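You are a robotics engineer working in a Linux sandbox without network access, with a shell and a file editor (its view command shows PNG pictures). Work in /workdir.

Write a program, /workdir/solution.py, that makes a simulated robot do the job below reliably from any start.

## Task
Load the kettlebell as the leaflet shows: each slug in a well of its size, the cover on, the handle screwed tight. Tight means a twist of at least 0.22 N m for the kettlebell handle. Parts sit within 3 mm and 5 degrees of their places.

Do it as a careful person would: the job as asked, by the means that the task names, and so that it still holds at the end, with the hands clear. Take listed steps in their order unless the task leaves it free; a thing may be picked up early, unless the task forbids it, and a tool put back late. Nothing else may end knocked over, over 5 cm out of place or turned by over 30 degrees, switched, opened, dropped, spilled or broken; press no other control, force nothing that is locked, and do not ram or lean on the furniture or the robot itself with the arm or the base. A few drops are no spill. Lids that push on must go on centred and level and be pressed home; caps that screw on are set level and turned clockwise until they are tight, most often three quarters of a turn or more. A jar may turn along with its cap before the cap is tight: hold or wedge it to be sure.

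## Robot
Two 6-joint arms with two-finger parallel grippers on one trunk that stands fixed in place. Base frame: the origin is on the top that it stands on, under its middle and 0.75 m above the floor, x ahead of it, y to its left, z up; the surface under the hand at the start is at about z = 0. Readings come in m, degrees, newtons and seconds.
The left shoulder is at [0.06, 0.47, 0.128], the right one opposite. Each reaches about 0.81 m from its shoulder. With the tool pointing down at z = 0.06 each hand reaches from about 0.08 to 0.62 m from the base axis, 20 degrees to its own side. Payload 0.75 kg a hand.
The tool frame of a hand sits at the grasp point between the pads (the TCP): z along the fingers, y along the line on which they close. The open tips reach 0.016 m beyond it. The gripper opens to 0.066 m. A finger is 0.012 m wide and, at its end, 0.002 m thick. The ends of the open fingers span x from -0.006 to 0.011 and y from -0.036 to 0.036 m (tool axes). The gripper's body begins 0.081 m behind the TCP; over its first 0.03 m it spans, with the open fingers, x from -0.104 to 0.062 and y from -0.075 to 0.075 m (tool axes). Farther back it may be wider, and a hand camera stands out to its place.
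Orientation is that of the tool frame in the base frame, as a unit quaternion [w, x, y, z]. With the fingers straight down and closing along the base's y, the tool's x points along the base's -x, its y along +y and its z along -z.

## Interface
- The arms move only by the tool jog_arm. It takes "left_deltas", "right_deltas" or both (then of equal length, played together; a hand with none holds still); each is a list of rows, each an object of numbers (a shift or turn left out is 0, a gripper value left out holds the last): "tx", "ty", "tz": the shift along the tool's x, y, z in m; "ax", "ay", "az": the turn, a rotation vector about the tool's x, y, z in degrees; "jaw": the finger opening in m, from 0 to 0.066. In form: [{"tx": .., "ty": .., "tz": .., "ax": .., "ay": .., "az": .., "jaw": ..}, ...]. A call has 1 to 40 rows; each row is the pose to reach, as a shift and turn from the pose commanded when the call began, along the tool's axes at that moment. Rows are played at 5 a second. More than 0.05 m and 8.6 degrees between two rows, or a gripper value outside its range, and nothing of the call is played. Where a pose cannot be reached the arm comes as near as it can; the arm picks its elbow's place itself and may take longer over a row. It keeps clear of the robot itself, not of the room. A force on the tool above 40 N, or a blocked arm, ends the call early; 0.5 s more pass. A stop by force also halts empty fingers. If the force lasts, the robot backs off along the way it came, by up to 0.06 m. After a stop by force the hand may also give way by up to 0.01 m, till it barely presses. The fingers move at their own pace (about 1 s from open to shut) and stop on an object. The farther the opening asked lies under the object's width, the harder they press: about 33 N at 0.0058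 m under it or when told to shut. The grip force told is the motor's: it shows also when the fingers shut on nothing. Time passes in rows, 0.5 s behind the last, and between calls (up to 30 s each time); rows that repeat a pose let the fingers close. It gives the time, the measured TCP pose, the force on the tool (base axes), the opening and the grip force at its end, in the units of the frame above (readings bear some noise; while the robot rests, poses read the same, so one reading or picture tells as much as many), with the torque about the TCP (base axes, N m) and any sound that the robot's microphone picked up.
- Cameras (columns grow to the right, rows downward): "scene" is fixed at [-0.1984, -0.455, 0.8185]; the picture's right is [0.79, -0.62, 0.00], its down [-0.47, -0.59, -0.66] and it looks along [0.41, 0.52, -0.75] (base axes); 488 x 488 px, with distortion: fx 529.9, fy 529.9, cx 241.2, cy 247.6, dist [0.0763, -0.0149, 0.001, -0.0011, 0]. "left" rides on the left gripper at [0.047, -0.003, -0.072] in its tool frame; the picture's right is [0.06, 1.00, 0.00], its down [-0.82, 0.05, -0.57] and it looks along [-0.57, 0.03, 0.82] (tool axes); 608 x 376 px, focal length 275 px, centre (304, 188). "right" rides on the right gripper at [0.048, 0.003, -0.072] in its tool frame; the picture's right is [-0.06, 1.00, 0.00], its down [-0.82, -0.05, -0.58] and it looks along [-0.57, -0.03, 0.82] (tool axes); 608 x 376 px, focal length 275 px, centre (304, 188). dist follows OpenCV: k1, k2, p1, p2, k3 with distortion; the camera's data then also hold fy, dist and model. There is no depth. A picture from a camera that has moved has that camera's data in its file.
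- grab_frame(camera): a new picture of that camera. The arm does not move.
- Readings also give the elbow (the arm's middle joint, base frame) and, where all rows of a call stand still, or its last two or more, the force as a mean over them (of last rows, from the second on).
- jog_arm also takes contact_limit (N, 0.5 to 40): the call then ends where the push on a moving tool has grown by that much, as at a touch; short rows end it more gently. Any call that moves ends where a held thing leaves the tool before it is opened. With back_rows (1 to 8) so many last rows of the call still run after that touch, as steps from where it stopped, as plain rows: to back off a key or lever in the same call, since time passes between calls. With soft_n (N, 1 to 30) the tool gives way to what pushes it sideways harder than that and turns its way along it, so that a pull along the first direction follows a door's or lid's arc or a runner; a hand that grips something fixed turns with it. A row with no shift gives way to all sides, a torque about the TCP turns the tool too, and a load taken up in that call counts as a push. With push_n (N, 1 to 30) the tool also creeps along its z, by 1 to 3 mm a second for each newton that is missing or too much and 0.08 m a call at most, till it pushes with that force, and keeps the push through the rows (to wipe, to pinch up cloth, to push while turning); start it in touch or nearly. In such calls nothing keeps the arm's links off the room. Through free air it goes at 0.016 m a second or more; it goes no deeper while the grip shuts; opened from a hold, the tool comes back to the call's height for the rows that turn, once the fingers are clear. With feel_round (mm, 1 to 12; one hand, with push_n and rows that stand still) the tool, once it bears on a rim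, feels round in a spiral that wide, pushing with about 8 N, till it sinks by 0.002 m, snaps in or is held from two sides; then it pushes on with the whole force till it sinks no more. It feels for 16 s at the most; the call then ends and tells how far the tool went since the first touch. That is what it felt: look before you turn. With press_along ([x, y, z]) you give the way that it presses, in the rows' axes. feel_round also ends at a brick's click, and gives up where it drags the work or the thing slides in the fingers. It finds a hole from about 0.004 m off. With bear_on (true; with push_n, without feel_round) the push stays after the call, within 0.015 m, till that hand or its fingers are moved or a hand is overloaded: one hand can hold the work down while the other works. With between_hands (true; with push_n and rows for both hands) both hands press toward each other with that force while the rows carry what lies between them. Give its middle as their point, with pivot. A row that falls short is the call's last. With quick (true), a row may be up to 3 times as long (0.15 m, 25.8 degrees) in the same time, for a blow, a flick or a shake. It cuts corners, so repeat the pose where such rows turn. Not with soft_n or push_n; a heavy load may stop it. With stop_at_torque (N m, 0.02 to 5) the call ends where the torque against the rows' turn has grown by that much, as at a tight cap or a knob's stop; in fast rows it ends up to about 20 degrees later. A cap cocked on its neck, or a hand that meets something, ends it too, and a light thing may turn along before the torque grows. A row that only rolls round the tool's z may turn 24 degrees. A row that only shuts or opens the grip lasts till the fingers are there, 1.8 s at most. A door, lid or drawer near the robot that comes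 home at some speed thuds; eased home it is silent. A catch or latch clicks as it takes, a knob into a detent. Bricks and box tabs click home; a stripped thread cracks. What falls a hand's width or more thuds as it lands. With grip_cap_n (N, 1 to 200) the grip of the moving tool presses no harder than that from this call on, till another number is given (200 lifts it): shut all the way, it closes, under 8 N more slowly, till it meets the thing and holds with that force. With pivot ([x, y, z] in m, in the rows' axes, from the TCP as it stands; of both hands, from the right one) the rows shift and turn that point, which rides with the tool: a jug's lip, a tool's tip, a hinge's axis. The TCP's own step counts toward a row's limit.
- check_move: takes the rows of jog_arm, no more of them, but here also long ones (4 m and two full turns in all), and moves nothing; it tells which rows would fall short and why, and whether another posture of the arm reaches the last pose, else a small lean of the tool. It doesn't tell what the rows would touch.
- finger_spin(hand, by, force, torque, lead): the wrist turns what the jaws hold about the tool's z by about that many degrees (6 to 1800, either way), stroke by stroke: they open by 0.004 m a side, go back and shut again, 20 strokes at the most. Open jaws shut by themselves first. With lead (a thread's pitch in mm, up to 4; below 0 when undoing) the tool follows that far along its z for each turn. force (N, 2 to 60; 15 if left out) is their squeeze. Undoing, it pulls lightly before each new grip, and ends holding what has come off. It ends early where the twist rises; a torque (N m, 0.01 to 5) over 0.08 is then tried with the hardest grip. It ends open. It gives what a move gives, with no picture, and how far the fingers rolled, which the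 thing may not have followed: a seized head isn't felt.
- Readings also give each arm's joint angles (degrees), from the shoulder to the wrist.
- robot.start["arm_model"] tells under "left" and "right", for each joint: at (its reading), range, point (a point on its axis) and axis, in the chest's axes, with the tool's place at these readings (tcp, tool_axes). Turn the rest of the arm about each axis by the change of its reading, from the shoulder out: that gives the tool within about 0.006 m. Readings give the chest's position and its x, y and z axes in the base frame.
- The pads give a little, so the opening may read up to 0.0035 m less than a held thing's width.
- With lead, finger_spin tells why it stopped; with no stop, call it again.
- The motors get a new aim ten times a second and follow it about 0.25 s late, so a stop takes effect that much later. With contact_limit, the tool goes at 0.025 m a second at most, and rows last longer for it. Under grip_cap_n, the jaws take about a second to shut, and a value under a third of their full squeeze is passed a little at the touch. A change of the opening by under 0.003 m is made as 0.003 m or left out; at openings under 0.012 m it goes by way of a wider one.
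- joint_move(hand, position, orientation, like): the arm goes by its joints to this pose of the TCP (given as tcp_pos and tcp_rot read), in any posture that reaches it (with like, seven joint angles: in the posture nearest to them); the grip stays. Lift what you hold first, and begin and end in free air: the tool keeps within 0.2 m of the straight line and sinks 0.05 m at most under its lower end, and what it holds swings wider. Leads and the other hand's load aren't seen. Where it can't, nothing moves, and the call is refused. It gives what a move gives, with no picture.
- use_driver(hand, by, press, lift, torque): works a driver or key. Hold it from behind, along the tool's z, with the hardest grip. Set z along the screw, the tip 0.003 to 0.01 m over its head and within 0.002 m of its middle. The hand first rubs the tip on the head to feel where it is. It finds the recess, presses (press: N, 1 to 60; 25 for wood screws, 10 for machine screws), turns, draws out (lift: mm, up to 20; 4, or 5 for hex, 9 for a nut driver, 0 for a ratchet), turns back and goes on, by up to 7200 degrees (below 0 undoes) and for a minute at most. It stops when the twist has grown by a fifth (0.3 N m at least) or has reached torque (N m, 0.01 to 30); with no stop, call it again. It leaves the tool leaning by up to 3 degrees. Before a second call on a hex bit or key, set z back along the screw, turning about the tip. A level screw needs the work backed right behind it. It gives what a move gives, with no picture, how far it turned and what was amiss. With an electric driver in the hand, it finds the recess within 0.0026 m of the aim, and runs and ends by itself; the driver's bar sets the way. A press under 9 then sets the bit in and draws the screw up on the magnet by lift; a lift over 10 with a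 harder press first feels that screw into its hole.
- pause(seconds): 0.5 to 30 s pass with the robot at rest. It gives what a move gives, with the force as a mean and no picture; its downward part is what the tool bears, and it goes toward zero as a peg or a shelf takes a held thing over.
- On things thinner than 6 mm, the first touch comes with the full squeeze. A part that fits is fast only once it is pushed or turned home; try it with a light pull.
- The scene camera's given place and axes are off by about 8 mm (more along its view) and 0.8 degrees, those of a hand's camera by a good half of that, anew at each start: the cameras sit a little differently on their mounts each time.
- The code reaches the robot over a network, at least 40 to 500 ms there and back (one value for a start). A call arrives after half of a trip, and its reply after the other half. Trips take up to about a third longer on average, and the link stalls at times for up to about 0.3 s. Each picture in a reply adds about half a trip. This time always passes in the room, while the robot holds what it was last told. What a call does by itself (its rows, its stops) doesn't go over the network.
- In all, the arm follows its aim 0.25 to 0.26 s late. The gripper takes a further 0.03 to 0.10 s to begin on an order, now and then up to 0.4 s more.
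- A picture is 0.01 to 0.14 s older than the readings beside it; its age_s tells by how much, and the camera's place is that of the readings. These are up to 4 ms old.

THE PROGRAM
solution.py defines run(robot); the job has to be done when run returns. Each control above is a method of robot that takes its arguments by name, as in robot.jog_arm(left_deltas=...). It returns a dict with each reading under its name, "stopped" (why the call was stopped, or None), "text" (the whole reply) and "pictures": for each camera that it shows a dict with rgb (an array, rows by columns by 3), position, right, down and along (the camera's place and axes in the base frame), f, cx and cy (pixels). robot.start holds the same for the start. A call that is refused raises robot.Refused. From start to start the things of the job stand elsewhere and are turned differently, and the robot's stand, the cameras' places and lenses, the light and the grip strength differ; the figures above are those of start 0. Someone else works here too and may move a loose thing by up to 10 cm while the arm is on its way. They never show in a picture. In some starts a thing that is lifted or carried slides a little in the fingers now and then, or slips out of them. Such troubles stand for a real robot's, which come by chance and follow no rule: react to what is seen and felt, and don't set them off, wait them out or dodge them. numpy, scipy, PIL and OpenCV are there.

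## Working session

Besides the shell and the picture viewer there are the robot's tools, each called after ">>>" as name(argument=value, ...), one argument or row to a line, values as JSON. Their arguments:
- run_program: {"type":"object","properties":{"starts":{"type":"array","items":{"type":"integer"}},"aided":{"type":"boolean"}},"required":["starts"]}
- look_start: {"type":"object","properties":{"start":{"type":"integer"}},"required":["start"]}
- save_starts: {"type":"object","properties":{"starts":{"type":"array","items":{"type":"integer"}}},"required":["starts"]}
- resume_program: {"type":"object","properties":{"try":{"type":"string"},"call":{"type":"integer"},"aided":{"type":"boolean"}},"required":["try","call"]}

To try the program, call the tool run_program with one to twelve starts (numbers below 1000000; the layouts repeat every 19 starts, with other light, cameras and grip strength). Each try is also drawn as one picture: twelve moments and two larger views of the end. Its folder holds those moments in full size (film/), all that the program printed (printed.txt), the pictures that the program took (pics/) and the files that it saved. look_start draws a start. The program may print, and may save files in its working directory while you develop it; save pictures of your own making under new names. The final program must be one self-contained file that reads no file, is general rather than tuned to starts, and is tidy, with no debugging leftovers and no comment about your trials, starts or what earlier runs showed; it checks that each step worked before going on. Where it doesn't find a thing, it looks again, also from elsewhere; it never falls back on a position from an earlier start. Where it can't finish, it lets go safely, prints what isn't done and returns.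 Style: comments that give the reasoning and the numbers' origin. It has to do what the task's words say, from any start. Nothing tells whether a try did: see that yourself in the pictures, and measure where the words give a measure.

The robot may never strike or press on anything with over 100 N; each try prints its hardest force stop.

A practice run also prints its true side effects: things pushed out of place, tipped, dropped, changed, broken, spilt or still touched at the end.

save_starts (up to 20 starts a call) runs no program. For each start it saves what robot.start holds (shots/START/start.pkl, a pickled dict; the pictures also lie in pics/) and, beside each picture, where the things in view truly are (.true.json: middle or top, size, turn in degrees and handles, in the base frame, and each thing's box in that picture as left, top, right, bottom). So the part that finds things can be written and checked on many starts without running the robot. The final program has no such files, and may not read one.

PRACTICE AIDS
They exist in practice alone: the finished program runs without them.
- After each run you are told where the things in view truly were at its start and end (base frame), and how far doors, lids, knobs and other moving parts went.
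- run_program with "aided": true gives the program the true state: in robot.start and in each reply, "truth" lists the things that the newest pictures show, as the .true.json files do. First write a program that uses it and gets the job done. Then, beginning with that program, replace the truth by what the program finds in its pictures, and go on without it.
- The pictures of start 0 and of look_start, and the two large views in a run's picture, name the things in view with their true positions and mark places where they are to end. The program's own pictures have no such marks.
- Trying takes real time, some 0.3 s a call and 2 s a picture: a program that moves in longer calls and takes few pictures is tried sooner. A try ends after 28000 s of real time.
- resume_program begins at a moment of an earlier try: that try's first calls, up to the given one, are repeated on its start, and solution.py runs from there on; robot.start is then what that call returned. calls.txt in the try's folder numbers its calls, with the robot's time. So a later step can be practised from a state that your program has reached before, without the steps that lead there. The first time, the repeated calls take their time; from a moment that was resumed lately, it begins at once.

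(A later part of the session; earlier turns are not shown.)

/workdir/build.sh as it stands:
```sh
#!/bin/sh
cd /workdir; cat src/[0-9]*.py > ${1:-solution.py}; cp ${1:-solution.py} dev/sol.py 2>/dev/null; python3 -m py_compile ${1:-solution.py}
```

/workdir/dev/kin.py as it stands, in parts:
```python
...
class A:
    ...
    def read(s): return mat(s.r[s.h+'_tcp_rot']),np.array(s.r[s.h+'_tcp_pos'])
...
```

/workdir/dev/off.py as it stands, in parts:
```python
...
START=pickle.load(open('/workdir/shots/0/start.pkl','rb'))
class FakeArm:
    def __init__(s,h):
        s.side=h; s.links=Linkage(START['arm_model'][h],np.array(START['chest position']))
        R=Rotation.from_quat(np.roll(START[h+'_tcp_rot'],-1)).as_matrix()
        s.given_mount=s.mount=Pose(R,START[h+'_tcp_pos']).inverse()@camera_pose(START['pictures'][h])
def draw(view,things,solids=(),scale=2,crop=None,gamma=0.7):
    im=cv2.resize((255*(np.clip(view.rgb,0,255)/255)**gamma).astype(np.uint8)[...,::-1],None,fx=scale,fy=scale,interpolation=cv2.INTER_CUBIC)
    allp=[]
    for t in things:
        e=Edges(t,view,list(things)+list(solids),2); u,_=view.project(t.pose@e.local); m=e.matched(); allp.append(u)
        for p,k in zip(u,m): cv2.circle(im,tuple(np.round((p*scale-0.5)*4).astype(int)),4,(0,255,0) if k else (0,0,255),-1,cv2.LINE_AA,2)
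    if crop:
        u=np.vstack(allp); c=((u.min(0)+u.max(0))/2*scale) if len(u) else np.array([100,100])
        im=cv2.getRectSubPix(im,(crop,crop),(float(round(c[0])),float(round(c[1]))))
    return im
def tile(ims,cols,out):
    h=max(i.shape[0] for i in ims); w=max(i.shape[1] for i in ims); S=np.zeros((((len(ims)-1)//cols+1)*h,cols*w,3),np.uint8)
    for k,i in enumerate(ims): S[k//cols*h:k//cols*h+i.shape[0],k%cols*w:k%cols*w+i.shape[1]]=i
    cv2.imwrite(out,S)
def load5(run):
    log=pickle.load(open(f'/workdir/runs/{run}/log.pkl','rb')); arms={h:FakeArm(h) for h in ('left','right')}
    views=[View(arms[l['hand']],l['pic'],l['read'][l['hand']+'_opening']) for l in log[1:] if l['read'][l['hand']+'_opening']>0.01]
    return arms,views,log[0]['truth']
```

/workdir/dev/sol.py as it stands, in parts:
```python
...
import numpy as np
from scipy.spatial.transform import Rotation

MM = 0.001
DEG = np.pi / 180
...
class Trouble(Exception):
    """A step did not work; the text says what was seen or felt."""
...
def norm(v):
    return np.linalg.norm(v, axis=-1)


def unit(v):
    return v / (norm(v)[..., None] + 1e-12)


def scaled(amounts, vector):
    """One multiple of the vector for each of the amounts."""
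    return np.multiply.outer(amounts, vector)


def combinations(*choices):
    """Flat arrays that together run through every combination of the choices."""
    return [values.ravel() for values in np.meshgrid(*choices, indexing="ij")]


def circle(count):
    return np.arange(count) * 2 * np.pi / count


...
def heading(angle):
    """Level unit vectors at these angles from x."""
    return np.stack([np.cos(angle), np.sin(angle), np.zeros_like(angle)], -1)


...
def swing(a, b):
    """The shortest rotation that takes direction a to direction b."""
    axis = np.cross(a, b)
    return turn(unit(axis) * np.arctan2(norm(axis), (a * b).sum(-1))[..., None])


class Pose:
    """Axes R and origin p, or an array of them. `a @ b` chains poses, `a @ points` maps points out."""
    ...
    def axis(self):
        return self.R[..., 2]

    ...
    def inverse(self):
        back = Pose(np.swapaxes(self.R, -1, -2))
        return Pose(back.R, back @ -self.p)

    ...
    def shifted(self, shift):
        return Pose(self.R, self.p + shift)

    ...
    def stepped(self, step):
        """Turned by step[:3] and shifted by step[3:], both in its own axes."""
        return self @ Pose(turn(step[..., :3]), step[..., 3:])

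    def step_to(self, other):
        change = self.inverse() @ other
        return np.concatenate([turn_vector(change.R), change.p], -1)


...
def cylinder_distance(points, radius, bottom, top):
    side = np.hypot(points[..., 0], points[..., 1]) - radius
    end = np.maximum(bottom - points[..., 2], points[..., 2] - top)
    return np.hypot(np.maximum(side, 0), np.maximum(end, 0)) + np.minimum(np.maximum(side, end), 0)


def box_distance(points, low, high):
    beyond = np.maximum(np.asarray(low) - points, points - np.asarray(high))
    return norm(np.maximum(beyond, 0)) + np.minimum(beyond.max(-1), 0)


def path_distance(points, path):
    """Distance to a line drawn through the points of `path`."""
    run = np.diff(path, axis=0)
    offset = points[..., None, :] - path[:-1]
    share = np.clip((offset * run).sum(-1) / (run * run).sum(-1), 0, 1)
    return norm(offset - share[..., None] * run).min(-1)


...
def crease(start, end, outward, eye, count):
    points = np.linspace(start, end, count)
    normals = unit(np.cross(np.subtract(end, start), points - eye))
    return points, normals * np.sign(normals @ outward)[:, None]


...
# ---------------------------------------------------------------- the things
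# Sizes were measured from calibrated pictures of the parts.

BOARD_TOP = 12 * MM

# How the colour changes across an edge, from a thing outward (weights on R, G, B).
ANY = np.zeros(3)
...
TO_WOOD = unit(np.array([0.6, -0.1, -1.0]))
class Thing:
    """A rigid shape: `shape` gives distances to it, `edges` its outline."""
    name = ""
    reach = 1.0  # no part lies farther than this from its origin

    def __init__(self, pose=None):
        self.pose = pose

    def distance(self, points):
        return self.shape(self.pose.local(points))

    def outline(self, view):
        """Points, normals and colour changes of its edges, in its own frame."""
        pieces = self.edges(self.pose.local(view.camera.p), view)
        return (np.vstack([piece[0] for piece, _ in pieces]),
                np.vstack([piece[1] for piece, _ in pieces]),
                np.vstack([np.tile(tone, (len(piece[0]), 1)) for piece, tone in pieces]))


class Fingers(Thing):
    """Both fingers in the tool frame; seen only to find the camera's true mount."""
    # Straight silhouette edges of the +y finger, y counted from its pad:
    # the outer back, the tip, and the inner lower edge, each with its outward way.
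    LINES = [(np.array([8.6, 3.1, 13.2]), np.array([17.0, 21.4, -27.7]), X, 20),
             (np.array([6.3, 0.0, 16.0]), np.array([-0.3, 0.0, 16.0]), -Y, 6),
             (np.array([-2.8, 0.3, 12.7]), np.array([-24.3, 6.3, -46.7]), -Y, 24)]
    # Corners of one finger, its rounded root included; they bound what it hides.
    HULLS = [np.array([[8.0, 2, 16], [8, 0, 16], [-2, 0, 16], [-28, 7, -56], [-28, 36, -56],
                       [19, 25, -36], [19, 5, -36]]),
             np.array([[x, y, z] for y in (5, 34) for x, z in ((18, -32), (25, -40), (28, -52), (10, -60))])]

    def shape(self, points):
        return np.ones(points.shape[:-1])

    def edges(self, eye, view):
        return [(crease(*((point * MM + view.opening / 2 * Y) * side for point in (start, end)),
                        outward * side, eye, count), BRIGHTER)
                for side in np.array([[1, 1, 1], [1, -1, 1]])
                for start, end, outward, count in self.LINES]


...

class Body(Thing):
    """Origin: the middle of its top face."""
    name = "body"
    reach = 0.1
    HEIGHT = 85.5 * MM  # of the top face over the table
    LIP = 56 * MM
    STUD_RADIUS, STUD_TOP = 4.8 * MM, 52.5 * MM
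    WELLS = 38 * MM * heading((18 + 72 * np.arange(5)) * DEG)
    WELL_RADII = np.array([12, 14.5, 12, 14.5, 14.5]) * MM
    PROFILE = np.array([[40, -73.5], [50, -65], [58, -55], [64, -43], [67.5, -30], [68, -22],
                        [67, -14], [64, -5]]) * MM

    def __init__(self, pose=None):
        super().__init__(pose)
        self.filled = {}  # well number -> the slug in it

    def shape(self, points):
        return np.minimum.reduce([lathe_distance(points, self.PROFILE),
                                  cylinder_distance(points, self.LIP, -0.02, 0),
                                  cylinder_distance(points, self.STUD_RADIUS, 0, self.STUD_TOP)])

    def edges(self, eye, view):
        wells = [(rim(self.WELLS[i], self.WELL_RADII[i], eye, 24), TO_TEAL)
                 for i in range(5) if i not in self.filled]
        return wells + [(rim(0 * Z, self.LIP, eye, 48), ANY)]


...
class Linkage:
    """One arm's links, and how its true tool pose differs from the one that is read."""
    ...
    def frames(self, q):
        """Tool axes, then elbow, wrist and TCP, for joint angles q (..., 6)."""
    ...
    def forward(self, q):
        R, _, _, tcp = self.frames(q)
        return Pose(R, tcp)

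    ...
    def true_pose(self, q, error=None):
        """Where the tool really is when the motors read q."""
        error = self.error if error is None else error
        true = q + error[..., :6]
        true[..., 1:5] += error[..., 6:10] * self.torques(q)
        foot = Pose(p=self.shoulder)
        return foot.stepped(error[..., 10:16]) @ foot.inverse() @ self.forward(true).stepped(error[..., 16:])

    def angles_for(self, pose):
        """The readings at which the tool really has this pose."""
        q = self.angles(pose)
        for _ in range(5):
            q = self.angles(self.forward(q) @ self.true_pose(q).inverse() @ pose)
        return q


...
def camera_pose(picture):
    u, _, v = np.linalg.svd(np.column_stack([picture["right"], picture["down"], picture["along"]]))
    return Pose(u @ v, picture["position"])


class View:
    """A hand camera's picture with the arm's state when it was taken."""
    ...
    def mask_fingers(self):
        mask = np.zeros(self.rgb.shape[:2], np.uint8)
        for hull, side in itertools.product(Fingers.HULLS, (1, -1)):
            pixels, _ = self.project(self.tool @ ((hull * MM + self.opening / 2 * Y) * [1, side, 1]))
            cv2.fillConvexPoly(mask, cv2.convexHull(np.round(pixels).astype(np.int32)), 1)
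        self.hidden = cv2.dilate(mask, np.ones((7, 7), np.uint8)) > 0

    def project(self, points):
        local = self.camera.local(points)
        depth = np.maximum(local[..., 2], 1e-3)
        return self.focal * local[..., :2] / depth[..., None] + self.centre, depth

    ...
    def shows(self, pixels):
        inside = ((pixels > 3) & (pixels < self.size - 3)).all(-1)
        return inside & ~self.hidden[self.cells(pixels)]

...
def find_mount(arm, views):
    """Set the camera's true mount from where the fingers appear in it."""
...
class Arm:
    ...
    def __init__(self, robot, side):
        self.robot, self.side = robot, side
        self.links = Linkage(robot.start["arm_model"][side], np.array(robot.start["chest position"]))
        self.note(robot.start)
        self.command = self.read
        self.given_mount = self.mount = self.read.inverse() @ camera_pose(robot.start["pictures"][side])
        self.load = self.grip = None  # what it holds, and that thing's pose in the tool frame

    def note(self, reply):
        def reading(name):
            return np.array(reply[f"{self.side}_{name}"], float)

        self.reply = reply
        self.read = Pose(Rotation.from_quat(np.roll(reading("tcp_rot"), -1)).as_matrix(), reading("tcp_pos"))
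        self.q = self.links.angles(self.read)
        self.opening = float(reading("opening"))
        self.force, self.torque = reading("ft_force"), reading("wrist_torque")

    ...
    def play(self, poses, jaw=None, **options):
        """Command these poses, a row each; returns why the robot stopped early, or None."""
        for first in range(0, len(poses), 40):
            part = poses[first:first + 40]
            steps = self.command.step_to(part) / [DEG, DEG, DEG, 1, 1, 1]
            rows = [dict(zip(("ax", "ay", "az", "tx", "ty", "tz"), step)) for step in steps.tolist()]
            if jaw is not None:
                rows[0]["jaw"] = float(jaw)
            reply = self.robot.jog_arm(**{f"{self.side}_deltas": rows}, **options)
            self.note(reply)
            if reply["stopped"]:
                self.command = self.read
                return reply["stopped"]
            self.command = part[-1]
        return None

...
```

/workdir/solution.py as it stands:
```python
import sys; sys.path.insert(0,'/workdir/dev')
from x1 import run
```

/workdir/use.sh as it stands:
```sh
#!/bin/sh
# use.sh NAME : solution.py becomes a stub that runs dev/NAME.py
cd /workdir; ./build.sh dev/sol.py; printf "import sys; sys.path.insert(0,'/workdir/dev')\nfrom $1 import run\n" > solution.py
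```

View /workdir/v/a.png

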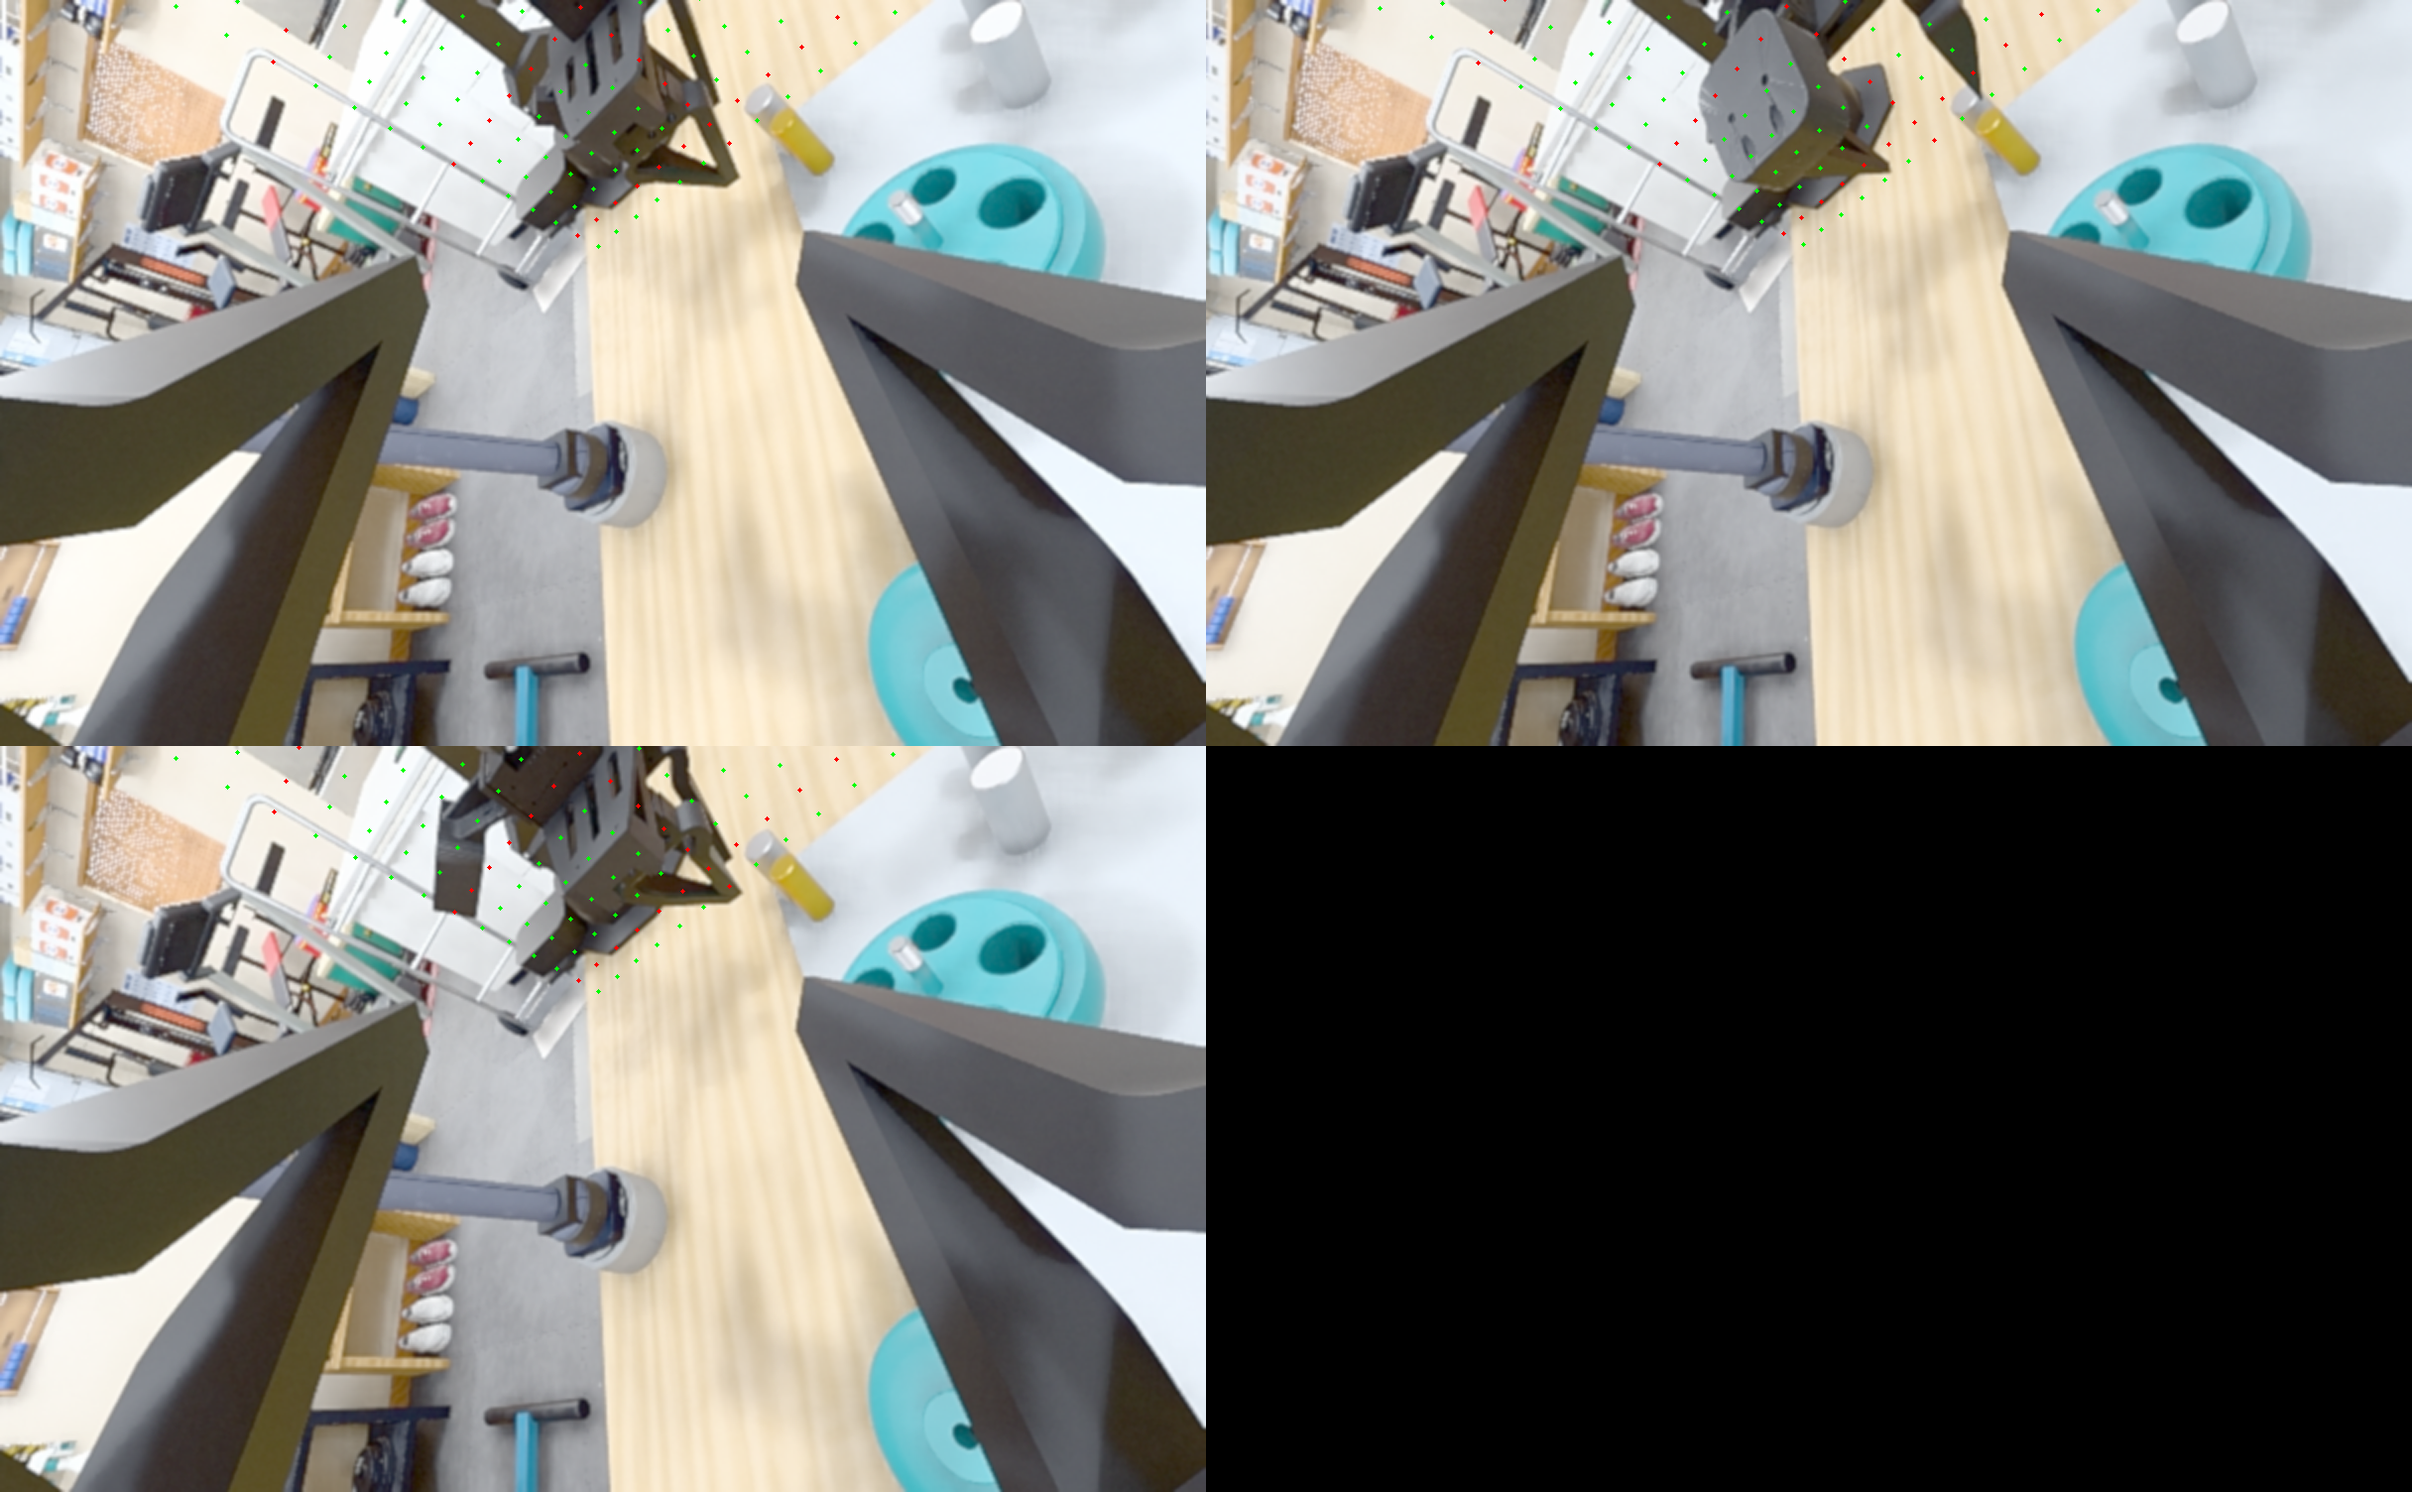

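```bash
cd /workdir && cat > src/60_arm.py <<'E'


# ---------------------------------------------------------------- moving an arm

class Arm:
    """One arm: its readings, the room that it takes, and its moves.

    `q` are the angles as read. Plans are made for the true tool pose, in the
    angles of a faultless arm (`angles`), and turned into readings when played.
    """

    WIDE = 66 * MM
    PARKED = np.array([5, -10, 85, 0, 100, 0]) * DEG  # ahead of its own shoulder, beside the work
    ROW = np.array([6.0 * DEG, 25 * MM])  # a row's turn and shift; the rest of the limit is for `lead`
    FRICTION = np.array([0.1, 0.65, 0.4, 0.2, 0.2, 0.2]) * DEG  # about how far a moving joint trails
    MARGIN = 25 * MM  # kept from everything in long moves, where the soft arm strays by 15 mm
    # Balls (x, y, z, radius) that cover the +y finger, y counted from its pad, and the
    # rest of the hand: rail, camera, the bracket opposite it, and the wrist.
    FINGER = np.array([[0, 1, 13, 3], [5, 1, 13, 3], [-2, 3, 4, 5], [6, 3, 4, 5], [-4, 7, -8, 7],
                       [7, 7, -8, 7], [-7, 11, -22, 10], [8, 11, -22, 10], [-11, 20, -45, 18],
                       [11, 20, -45, 18]]) * MM
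    HAND = np.array([[x, y, -77, 26] for x in (-18, 18) for y in (-45, -15, 15, 45)]
                    + [[50, 0, -80, 23], [-83, 0, -118, 38], [-45, 0, -130, 34],
                       [0, 0, -120, 45], [0, 0, -160, 48], [0, 0, -200, 55]]) * MM

    def __init__(self, robot, side):
        self.robot, self.side = robot, side
        self.links = Linkage(robot.start["arm_model"][side], np.array(robot.start["chest position"]))
        self.note(robot.start)
        self.given_mount = self.mount = self.read.inverse() @ camera_pose(robot.start["pictures"][side])
        self.lead = np.zeros(6)  # how far the command is ahead of each joint
        self.load = self.grip = None  # what it holds, and that thing's pose in the tool frame

    def note(self, reply):
        def reading(name):
            return np.array(reply[f"{self.side}_{name}"], float)

        self.reply = reply
        self.read = Pose(Rotation.from_quat(np.roll(reading("tcp_rot"), -1)).as_matrix(), reading("tcp_pos"))
        self.q = self.links.angles(self.read)
        self.opening = float(reading("opening"))
        self.force, self.torque = reading("ft_force"), reading("wrist_torque")

    @property
    def tool(self):
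        return self.links.true_pose(self.q)

    @property
    def angles(self):
        return self.links.angles(self.tool)

    def picture(self):
        view = View(self, self.robot.grab_frame(camera=self.side)["pictures"][self.side], self.opening)
        view.mask_fingers()
        return view

    # ---- room

    def balls(self, angles, opening, load=None, grip=None):
        """Middles (..., n, 3) and radii (n) of the balls that cover hand, forearm and load."""
        finger = self.FINGER + [0, opening / 2, 0, 0]
        riding = np.vstack([finger, finger * [1, -1, 1, 1], self.HAND])
        if load:
            riding = np.vstack([riding, np.c_[grip @ load.balls[:, :3], load.balls[:, 3]]])
        R, elbow, wrist, tcp = self.links.frames(angles)
        middles = [riding[:, :3] @ np.swapaxes(R, -1, -2) + tcp[..., None, :], np.linspace(wrist, elbow, 6, axis=-2)]
        return np.concatenate(middles, -2), np.r_[riding[:, 3], np.full(6, 55 * MM)]

    def as_obstacle(self):
        return Balls(*self.balls(self.angles, self.opening, self.load, self.grip))

    def gaps(self, angles, obstacles, opening, load=None, grip=None):
        """The gap to each obstacle (last axis) at these angles."""
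        middles, radii = self.balls(angles, opening, load, grip)
        return np.stack([(thing.distance(middles, exact=0.09) - radii).min(-1) for thing in obstacles], -1)

    def route(self, goal, obstacles):
        """Angles along a free way to the goal's: the direct one, bowed up and inward as needed."""
        links, start = self.links, self.angles
        time = np.linspace(0, 1, 61)
        share = (1 - np.cos(np.pi * np.clip(1.2 * time - 0.1, 0, 1))) / 2
        bow = np.sin(np.pi / 2 * np.minimum(1, 4 * np.minimum(time, 1 - time)))[:, None]
        direct = start + scaled(share, goal - start)
        poses = links.forward(direct)
        # A load is kept from swinging out, since its weight would turn it between the pads.
        up = Pose(poses.R) @ (scaled(1 - share, poses.R[0, 2]) + scaled(share, poses.R[-1, 2]))
        steady = Pose(swing(up, Z) @ poses.R, poses.p)
        rise, pull = (a[:, None, None] for a in combinations([0, 0.03, 0.06, 0.1, 0.15], [0, 0.04, 0.1, 0.2]))
        bows = bow * (rise * Z + pull * unit((links.shoulder - poses.p) * [1, 1, 0]))
        # Ways on which the wrist's joints just run across never meet its singular pose.
        plain = links.angles(poses.shifted(bows))
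        plain[..., 3:] = direct[:, 3:]
        ways = np.clip(np.concatenate([links.angles(steady.shifted(bows)), plain]),
                       np.minimum.reduce([links.LOW, start, goal]), np.maximum.reduce([links.HIGH, start, goal]))
        gaps = self.gaps(ways, [*obstacles, Level(LOOSE_TOP - self.MARGIN)], self.opening, self.load, self.grip)
        # Near its ends a way may be as tight as they are.
        tcp = links.forward(ways).p
        wanted = np.minimum(self.MARGIN, np.minimum(*(gaps[:, [end]] + 0.3 * norm(tcp - tcp[:, [end]])[..., None]
                                                      for end in (0, -1))))
        steps = np.abs(np.diff(ways, axis=1))
        cost = steps.sum((1, 2)) + 200 * np.maximum(wanted - gaps, 0).max(1).sum(-1)
        cost[len(plain):] += 2 if self.load else 0
        blocked = (gaps < np.minimum(wanted - 3 * MM, 8 * MM))[..., :-1].any((1, 2))
        cost[blocked | (steps.max((1, 2)) > 20 * DEG)] = np.inf
        if np.isinf(cost.min()):
            raise Trouble(f"the {self.side} arm has no free way")
        return ways[cost.argmin()]

    # ---- moves

    def play(self, readings, jaw=None, **options):
        """Drive through these readings, a row each; returns why the robot stopped early, or None."""
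        for first in range(0, len(readings), 40):
            origin, last, commands = self.links.forward(self.q + self.lead), self.q, []
            if first:
                origin, last = self.command, readings[first - 1]
            for q in readings[first:first + 40]:
                # A joint that reverses first has to be led through its friction, else the
                # joints set off at different times and the tool swerves.
                self.lead = np.clip(self.lead + 2 * (q - last), -self.FRICTION, self.FRICTION)
                commands.append(q + self.lead)
                last = q
            poses = self.links.forward(np.array(commands))
            steps = origin.step_to(poses) / [DEG, DEG, DEG, 1, 1, 1]
            rows = [dict(zip(("ax", "ay", "az", "tx", "ty", "tz"), step)) for step in steps.tolist()]
            if jaw is not None:
                rows[0]["jaw"] = float(min(jaw, self.WIDE))
            self.note(self.robot.jog_arm(**{f"{self.side}_deltas": rows}, **options))
            self.command = poses[-1]
            if self.reply["stopped"]:
                self.lead = np.zeros(6)
                break
            self.lead = np.clip(commands[-1] - self.q, -self.FRICTION, self.FRICTION)
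        if self.load:
            self.load.pose = self.tool @ self.grip
        return self.reply["stopped"]

    def follow(self, poses, pace=1.0, **options):
        """Take the tool along a dense line of true poses that begins where it is."""
        steps = poses[:-1].step_to(poses[1:])
        length = np.r_[0, np.cumsum((norm(steps.reshape(-1, 2, 3)) / self.ROW).max(-1) / pace + 1e-6)]
        marks = np.linspace(0, length[-1], int(length[-1]) + 2)[1:]
        readings = self.links.angles_for(poses)
        return self.play(np.column_stack([np.interp(marks, length, joint) for joint in readings.T]), **options)

    def line(self, goal, pace=1.0, **options):
        return self.follow(self.tool.stepped(np.linspace(0, self.tool.step_to(goal), 12)), pace, **options)

    def stay(self, rows=1, **options):
        return self.play(np.tile(self.q, (rows, 1)), **options)

    def travel(self, goal, obstacles):
        stop = self.follow(self.links.forward(self.route(goal, obstacles)), 0.7 if self.load else 1.0)
        if stop:
            raise Trouble(f"the {self.side} arm was stopped on its way: {stop}")
E
python3 - <<'E'
p='/workdir/src/20_things.py'; s=open(p).read()
s=s.replace('''BOARD_TOP = 12 * MM
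''','''BOARD_TOP = 12 * MM
LOOSE_TOP = 95 * MM  # loose things, wherever they get to, stay under this height
''')
s=s.replace('''    def distance(self, points):
        return self.shape(self.pose.local(points))
''','''    def distance(self, points, exact=0.0):
        """Distance to its surface; beyond `exact` only a lower bound, which is quicker."""
        local = self.pose.local(points)
        distance = norm(local) - self.reach
        near = distance < exact
        distance[near] = self.shape(local[near])
        return distance
''')
s=s.replace("    reach = 1.0  #","    reach = 9.0  #")
s=s.replace('''class Fingers(Thing):''','''class Level(Thing):
    """Everything under a height, such as the table."""

    def __init__(self, height):
        super().__init__(Pose(p=height * Z))

    def shape(self, points):
        return points[..., 2]


class Balls(Thing):
    """An arm as the other one meets or sees it."""

    def __init__(self, middles, radii):
        super().__init__(Pose(p=middles.mean(0)))
        self.middles, self.radii = middles - self.pose.p, radii
        self.reach = (norm(self.middles) + radii).max()

    def shape(self, points):
        return (cdist(points, self.middles) - self.radii).min(-1)


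class Trunk(Thing):
    """The robot's post at the origin: a round foot and a pole that leans back."""
    POLE = np.array([[0, 0, 0.05], [-0.15, 0, 0.7]])

    def shape(self, points):
        return np.minimum(cylinder_distance(points, 0.048, 0, 0.07), path_distance(points, self.POLE) - 0.035)


class Fingers(Thing):''')
s=s.replace('''class Body(Thing):''','''class Leaflet(Thing):
    """An A3 sheet on a prop. Origin: the middle of its foot; x: the way that it leans."""
    name = "leaflet"
    HALF_WIDTH = 210 * MM
    TOP = np.array([135, 0, 265]) * MM
    FACING = unit(np.cross(TOP, Y))

    def __init__(self, pose, half_width=HALF_WIDTH):
        super().__init__(pose)
        self.half = half_width * Y

    def shape(self, points):
        return np.maximum(points @ self.FACING, box_distance(points, -self.half, self.TOP + self.half + 0.3 * X))

    def edges(self, eye, view):
        return [(crease(-self.half, self.half, -X, eye, 40), TO_WOOD)] + [
            (crease(side, side + self.TOP, side, eye, 20), TO_WOOD) for side in (self.half, -self.half)]


class Body(Thing):''')
open(p,'w').write(s)
p='/workdir/src/10_geometry.py'; s=open(p).read()
s=s.replace("from scipy.spatial.transform","from scipy.spatial.distance import cdist\nfrom scipy.spatial.transform")
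open(p,'w').write(s)
p='/workdir/dev/off.py'; s=open(p).read()
a=s.index('class FakeArm'); b=s.index('def draw')
s=s[:a]+'''class FakeRobot: start=START
def FakeArm(h): return Arm(FakeRobot,h)
'''+s[b:]
open(p,'w').write(s)
E
./build.sh dev/sol.py; cd dev; cat > survey_opt.py <<'E'
from off import *
for i in range(0,19,3):
    s=pickle.load(open(f'/workdir/shots/{i}/start.pkl','rb')); print(s['left_tcp_pos'],s['right_tcp_pos'],end=' ')
L=FakeArm('left'); R=FakeArm('right'); R.q=Arm.PARKED
obs=[Level(0.14),Trunk(Pose()),Leaflet(Pose(p=0.36*X),0.5),R.as_obstacle()]
rng=np.random.default_rng(0)
Q=np.round(rng.uniform([10,-40,45,-45,45,-150],[85,40,130,45,115,150],(60000,6))/5)*5*DEG
P=L.links.forward(Q); C=P@L.mount
ok=(C.p[:,2]<0.36)&(P.p[:,2]>0.19)&(P.axis[:,2]<-0.7); Q=Q[ok]; Q=Q[L.gaps(Q,obs,0.066).min(-1)>0.045]; print(len(Q))
v=View(L,START['pictures']['left'],0.066); v.mask_fingers()
xs,ys=np.arange(0.04,0.53,0.04),np.linspace(-0.4,0.4,21); G=np.stack(np.broadcast_arrays(xs[:,None],ys,0.04),-1)
B=np.array([[x,y,0.085] for x in (0.19,0.26,0.33) for y in (-0.1,0,0.1)])[:,None]+0.05*heading(circle(6))
W=[];BV=[];DIR=[]
for q in Q:
    v.camera=L.links.forward(q)@L.mount; u,_=v.project(G); d=G-v.camera.p; W.append(v.shows(u)*np.minimum(1,(0.33/norm(d))**3)); DIR.append(unit(d))
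    u,_=v.project(B); BV.append((v.shows(u).mean(-1)>0.8)*np.minimum(1,(0.28/norm(B.mean(1)-v.camera.p))**2))
W=np.array(W);BV=np.array(BV);DIR=np.array(DIR)
def score(I):
    w=W[I]; w2=np.concatenate([w,w[:,:,::-1]]); d=DIR[I]; d2=np.concatenate([d,d[:,:,::-1]*[1,-1,1]]); t=w2.sum(0)
    spread=t-norm((w2[...,None]*d2).sum(0))
    q=Q[I]; b=BV[I]; z=np.exp(1j*q[:,5])[:,None]; div=b.sum(0)-abs((b*z).sum(0))
    return np.log(t+0.1).mean()+0.7*np.log(spread+0.01).mean()+np.log(div+0.1).mean()+0.2*np.log(q[:,3].std()+.01)+0.2*np.log(q[:,4].std()+.01)
I=rng.integers(len(Q),size=7); best=score(I)
for it in range(150000):
    J=I.copy(); J[it%7]=rng.integers(len(Q)); s=score(J)
    if s>best: I,best=J,s
I=I[np.argsort(Q[I,5])]; print(best,np.round(Q[I]/DEG).astype(int).tolist()); print(L.links.forward(Q[I]).p); print((BV[I]>0).sum(0)); w=(W[I]>0.15).sum(0); print(w+w[:,::-1])
E
OMP_NUM_THREADS=1 python3 survey_opt.py
```

```text
[0.3042, 0.1828, 0.2545] [0.3467, -0.0749, 0.2527] [0.3154, 0.1624, 0.2802] [0.337, -0.1087, 0.255] [0.3285, 0.133, 0.2537] [0.332, -0.123, 0.2538] [0.2964, 0.1945, 0.2892] [0.3506, -0.0538, 0.2543] [0.2874, 0.0398, 0.2548] [0.3542, -0.2702, 0.2561] [0.319, 0.1554, 0.2543] [0.2721, -0.103, 0.2851] [0.3454, 0.0808, 0.2533] [0.3809, -0.2745, 0.2548] 6817
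1.60517124398066 [[85, 25, 55, -35, 90, -95], [15, -20, 105, 0, 90, -90], [20, -15, 110, 5, 85, -80], [15, -35, 120, 40, 110, 0], [55, -30, 130, 40, 55, 25], [75, -5, 100, 15, 50, 85], [45, 15, 70, 30, 75, 150]]
[[ 0.22 -0.02  0.27]
 [ 0.32  0.4   0.26]
 [ 0.32  0.36  0.21]
 [ 0.14  0.32  0.28]
 [ 0.14  0.17  0.22]
 [ 0.14  0.03  0.25]
 [ 0.35  0.05  0.27]]
[6 7 5 7 7 5 6 7 7]
[[ 1  1  3  4  5  5  5  5  9  7  8  7  9  5  5  5  5  4  3  1  1]
 [ 2  3  3  3  4  5  5  9 11 12 12 12 11  9  5  5  4  3  3  3  2]
 [ 3  3  3  2  5  7  8 11 12 12 12 12 12 11  8  7  5  2  3  3  3]
 [ 4  4  4  2  7  7  9 11 11 12 14 12 11 11  9  7  7  2  4  4  4]
 [ 3  4  3  3  7  7  8 10 12 13 14 13 12 10  8  7  7  3  3  4  3]
 [ 3  3  3  3  6  8  8 10 12 14 14 14 12 10  8  8  6  3  3  3  3]
 [ 3  4  4  5  8  7 10 12 14 14 14 14 14 12 10  7  8  5  4  4  3]
 [ 3  4  4  4  7  8 11 13 14 14 14 14 14 13 11  8  7  4  4  4  3]
 [ 3  3  3  4  7  8 11 12 14 14 14 14 14 12 11  8  7  4  3  3  3]
 [ 2  3  3  4  4  6  7 11 13 13 14 13 13 11  7  6  4  4  3  3  2]
 [ 2  3  3  3  3  4  5  8 10 12 12 12 10  8  5  4  3  3  3  3  2]
 [ 2  3  2  2  2  3  4  5  7  9  8  9  7  5  4  3  2  2  2  3  2]
 [ 1  2  2  2  3  1  2  3  6  7  6  7  6  3  2  1  3  2  2  2  1]]
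```

```bash
cd /workdir/dev && sed -i 's/size=7/size=8/; s/it%7/it%8/; s/return np.log(t+0.1).mean()+0.7\*np.log(spread+0.01).mean()+/return -12*(1\/(t+0.5)).mean()+1.0*np.log(spread+0.01).mean()+/' survey_opt.py && OMP_NUM_THREADS=1 python3 survey_opt.py | tail -23
```

```text
-2.39672692114661 [[15, -20, 105, 0, 90, -90], [20, -15, 110, 5, 85, -80], [25, -5, 100, 15, 90, -75], [15, -15, 110, 5, 85, -65], [15, -35, 120, 40, 110, 0], [55, -30, 130, 40, 55, 25], [80, 0, 90, -5, 45, 130], [80, 0, 90, -10, 70, 135]]
[[ 0.32  0.4   0.26]
 [ 0.32  0.36  0.21]
 [ 0.32  0.29  0.21]
 [ 0.32  0.38  0.21]
 [ 0.14  0.32  0.28]
 [ 0.14  0.17  0.22]
 [ 0.16 -0.02  0.29]
 [ 0.17  0.05  0.24]]
[5 6 6 7 8 8 8 8 8]
[[ 1  1  3  4  3  5  3  6  8  6  8  6  8  6  3  5  3  4  3  1  1]
 [ 2  3  3  4  4  3  5  7  9 12 12 12  9  7  5  3  4  4  3  3  2]
 [ 3  4  4  4  4  5  6  9 10 12 10 12 10  9  6  5  4  4  4  4  3]
 [ 3  4  4  3  6  6  7 11 11 11 12 11 11 11  7  6  6  3  4  4  3]
 [ 2  4  3  5  7  8  8 11 13 14 14 14 13 11  8  8  7  5  3  4  2]
 [ 2  4  5  5  7  9 10 13 16 16 16 16 16 13 10  9  7  5  5  4  2]
 [ 3  5  5  7  8  9 11 14 16 16 16 16 16 14 11  9  8  7  5  5  3]
 [ 4  5  5  7  8  9 11 15 16 16 16 16 16 15 11  9  8  7  5  5  4]
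 [ 4  5  5  7  8  9 13 14 16 16 16 16 16 14 13  9  8  7  5  5  4]
 [ 4  5  5  7  7  9 11 13 15 16 14 16 15 13 11  9  7  7  5  5  4]
 [ 4  5  4  5  5  8  9 12 14 13 12 13 14 12  9  8  5  5  4  5  4]
 [ 3  5  4  4  4  8  8  9 10  9  8  9 10  9  8  8  4  4  4  5  3]
 [ 3  4  4  3  4  3  6  7  8  7  6  7  8  7  6  3  4  3  4  4  3]]
```

```bash
cd /workdir/dev && python3 - <<'E'
s=open('survey_opt.py').read()
s=s.replace("v=View(","Q=np.vstack([np.array([[85, 25, 55, -35, 90, -95], [15, -20, 105, 0, 90, -90], [25, -5, 100, 15, 90, -75], [15, -35, 120, 40, 110, 0], [55, -30, 130, 40, 55, 25], [75, -5, 100, 15, 50, 85], [45, 15, 70, 30, 75, 150]])*DEG,Q]); v=View(")
s=s[:s.index('I=rng.int')]+'''
def cov(I):
    w=W[I]; w2=np.concatenate([w,w[:,:,::-1]]); d=DIR[I]; d2=np.concatenate([d,d[:,:,::-1]*[1,-1,1]]); t=w2.sum(0)
    return np.log(t-norm((w2[...,None]*d2).sum(0))+0.02).mean()+np.log(t+0.1).mean()
I=list(range(7))
for k in range(1): I.append(max(range(len(Q)),key=lambda j:cov(I+[j])))
print(np.round(Q[I]/DEG).astype(int).tolist()); print(L.links.forward(Q[I]).p[-1]); w=(W[I]>0.15).sum(0); print((w+w[:,::-1])[:,:11])
'''
exec(s)
E
```

```text
[0.3042, 0.1828, 0.2545] [0.3467, -0.0749, 0.2527] [0.3154, 0.1624, 0.2802] [0.337, -0.1087, 0.255] [0.3285, 0.133, 0.2537] [0.332, -0.123, 0.2538] [0.2964, 0.1945, 0.2892] [0.3506, -0.0538, 0.2543] [0.2874, 0.0398, 0.2548] [0.3542, -0.2702, 0.2561] [0.319, 0.1554, 0.2543] [0.2721, -0.103, 0.2851] [0.3454, 0.0808, 0.2533] [0.3809, -0.2745, 0.2548] 6817
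[[85, 25, 55, -35, 90, -95], [15, -20, 105, 0, 90, -90], [25, -5, 100, 15, 90, -75], [15, -35, 120, 40, 110, 0], [55, -30, 130, 40, 55, 25], [75, -5, 100, 15, 50, 85], [45, 15, 70, 30, 75, 150], [20, -15, 110, 5, 85, -80]]
[0.32 0.36 0.21]
[[ 1  1  3  5  6  6  5  6 10  8  8]
 [ 2  3  3  4  5  6  6 10 12 13 14]
 [ 3  3  3  3  6  8  9 12 13 14 14]
 [ 4  4  4  3  8  8 10 13 13 14 16]
 [ 3  4  3  4  8  9 10 12 14 15 16]
 [ 3  3  3  4  7 10 10 12 14 16 16]
 [ 3  4  4  6  9  9 12 14 16 16 16]
 [ 3  4  4  5  8 10 13 15 16 16 16]
 [ 3  3  3  5  8 10 13 14 16 16 16]
 [ 2  3  3  5  5  8  8 12 14 15 16]
 [ 2  3  3  4  4  6  7  9 11 12 12]
 [ 2  3  2  3  3  5  5  5  7  9  8]
 [ 1  2  2  2  3  2  3  3  6  7  6]]
```

```bash
cd /workdir/dev && OMP_NUM_THREADS=1 python3 - <<'E'
from off import *
U=np.array([DEG]*3+[MM]*3)
for r in ('005_start2','005_start13','005_start25','005_start10'):
    arms,views,T=load5(r)
    for a in arms.values():
        g=find_mount(a,[v for v in views if v.arm is a]); m=a.mount
        g2=find_mount(a,[v for v in views if v.arm is a and v.opening>0.06][:8]); print(r,round(g,2),round(g2,2),Pose().step_to(m@a.mount.inverse())/U, Pose().step_to(m@a.given_mount.inverse())/U)
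E
cat > x2.py <<'E'
from sol import *
import pickle
SURVEY=np.array([[15,-20,105,0,90,-90],[45,0,85,0,105,-150],[85,25,55,-35,90,-95],[25,-5,100,15,90,-75],[15,-35,120,40,110,0],[55,-30,130,40,55,25],[75,-5,100,15,50,85],[45,15,70,30,75,150]])*DEG
def run(robot):
    arms=[Arm(robot,'left'),Arm(robot,'right')]; log=[]
    obs=[Level(0.14),Trunk(Pose()),Leaflet(Pose(p=0.36*X),0.5)]
    arms[1].travel(Arm.PARKED,obs+[arms[0].as_obstacle()])
    for a,b in (arms,arms[::-1]):
        for q in SURVEY:
            a.travel(q,obs+[b.as_obstacle()]); q0=a.q
            g=robot.grab_frame(camera=a.side); a.stay()
            log.append(dict(hand=a.side,opening=a.opening,pic=g['pictures'][a.side],truth=g['truth'],q0=q0,q1=a.q,goal=q))
        a.travel(Arm.PARKED,obs+[b.as_obstacle()])
    g=robot.grab_frame(camera='scene')
    pickle.dump((robot.start,log,g),open('survey.pkl','wb'))
E
cd ..; ./use.sh x2
```

```text
005_start2 0.93 1.0 [-0.    0.01 -0.04 -0.03 -0.02  0.07] [-0.49 -0.18 -0.24  3.59 -1.62 -1.27]
005_start2 0.95 1.0 [-0.07 -0.09 -0.03 -0.05 -0.03 -0.  ] [-0.14 -0.33  0.21 -4.85 -3.49 -0.05]
005_start13 0.95 1.0 [ 0.05 -0.04  0.02 -0.04  0.02  0.04] [-0.48  0.   -0.28  2.    0.9   0.15]
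005_start13 0.9 1.0 [ 0.   -0.    0.01 -0.04 -0.02  0.07] [-0.09 -0.29  0.17 -4.12 -3.56 -2.03]
005_start25 1.0 1.0 [ 0.03  0.    0.   -0.04  0.01  0.11] [-0.1  -0.39  0.11  2.16 -4.96 -7.72]
005_start25 0.96 0.98 [-0.2  -0.01 -0.08 -0.04 -0.04  0.16] [ 0.21 -0.35  0.17  0.54  2.2   3.82]
005_start10 0.96 1.0 [ 0.05 -0.05 -0.02 -0.   -0.02 -0.04] [-0.27  0.01  0.01 -1.53  2.04 -1.65]
005_start10 0.93 1.0 [ 0.02 -0.07  0.    0.   -0.02 -0.06] [ 0.8  -0.85  0.59 -1.06 -5.65 -1.58]
```

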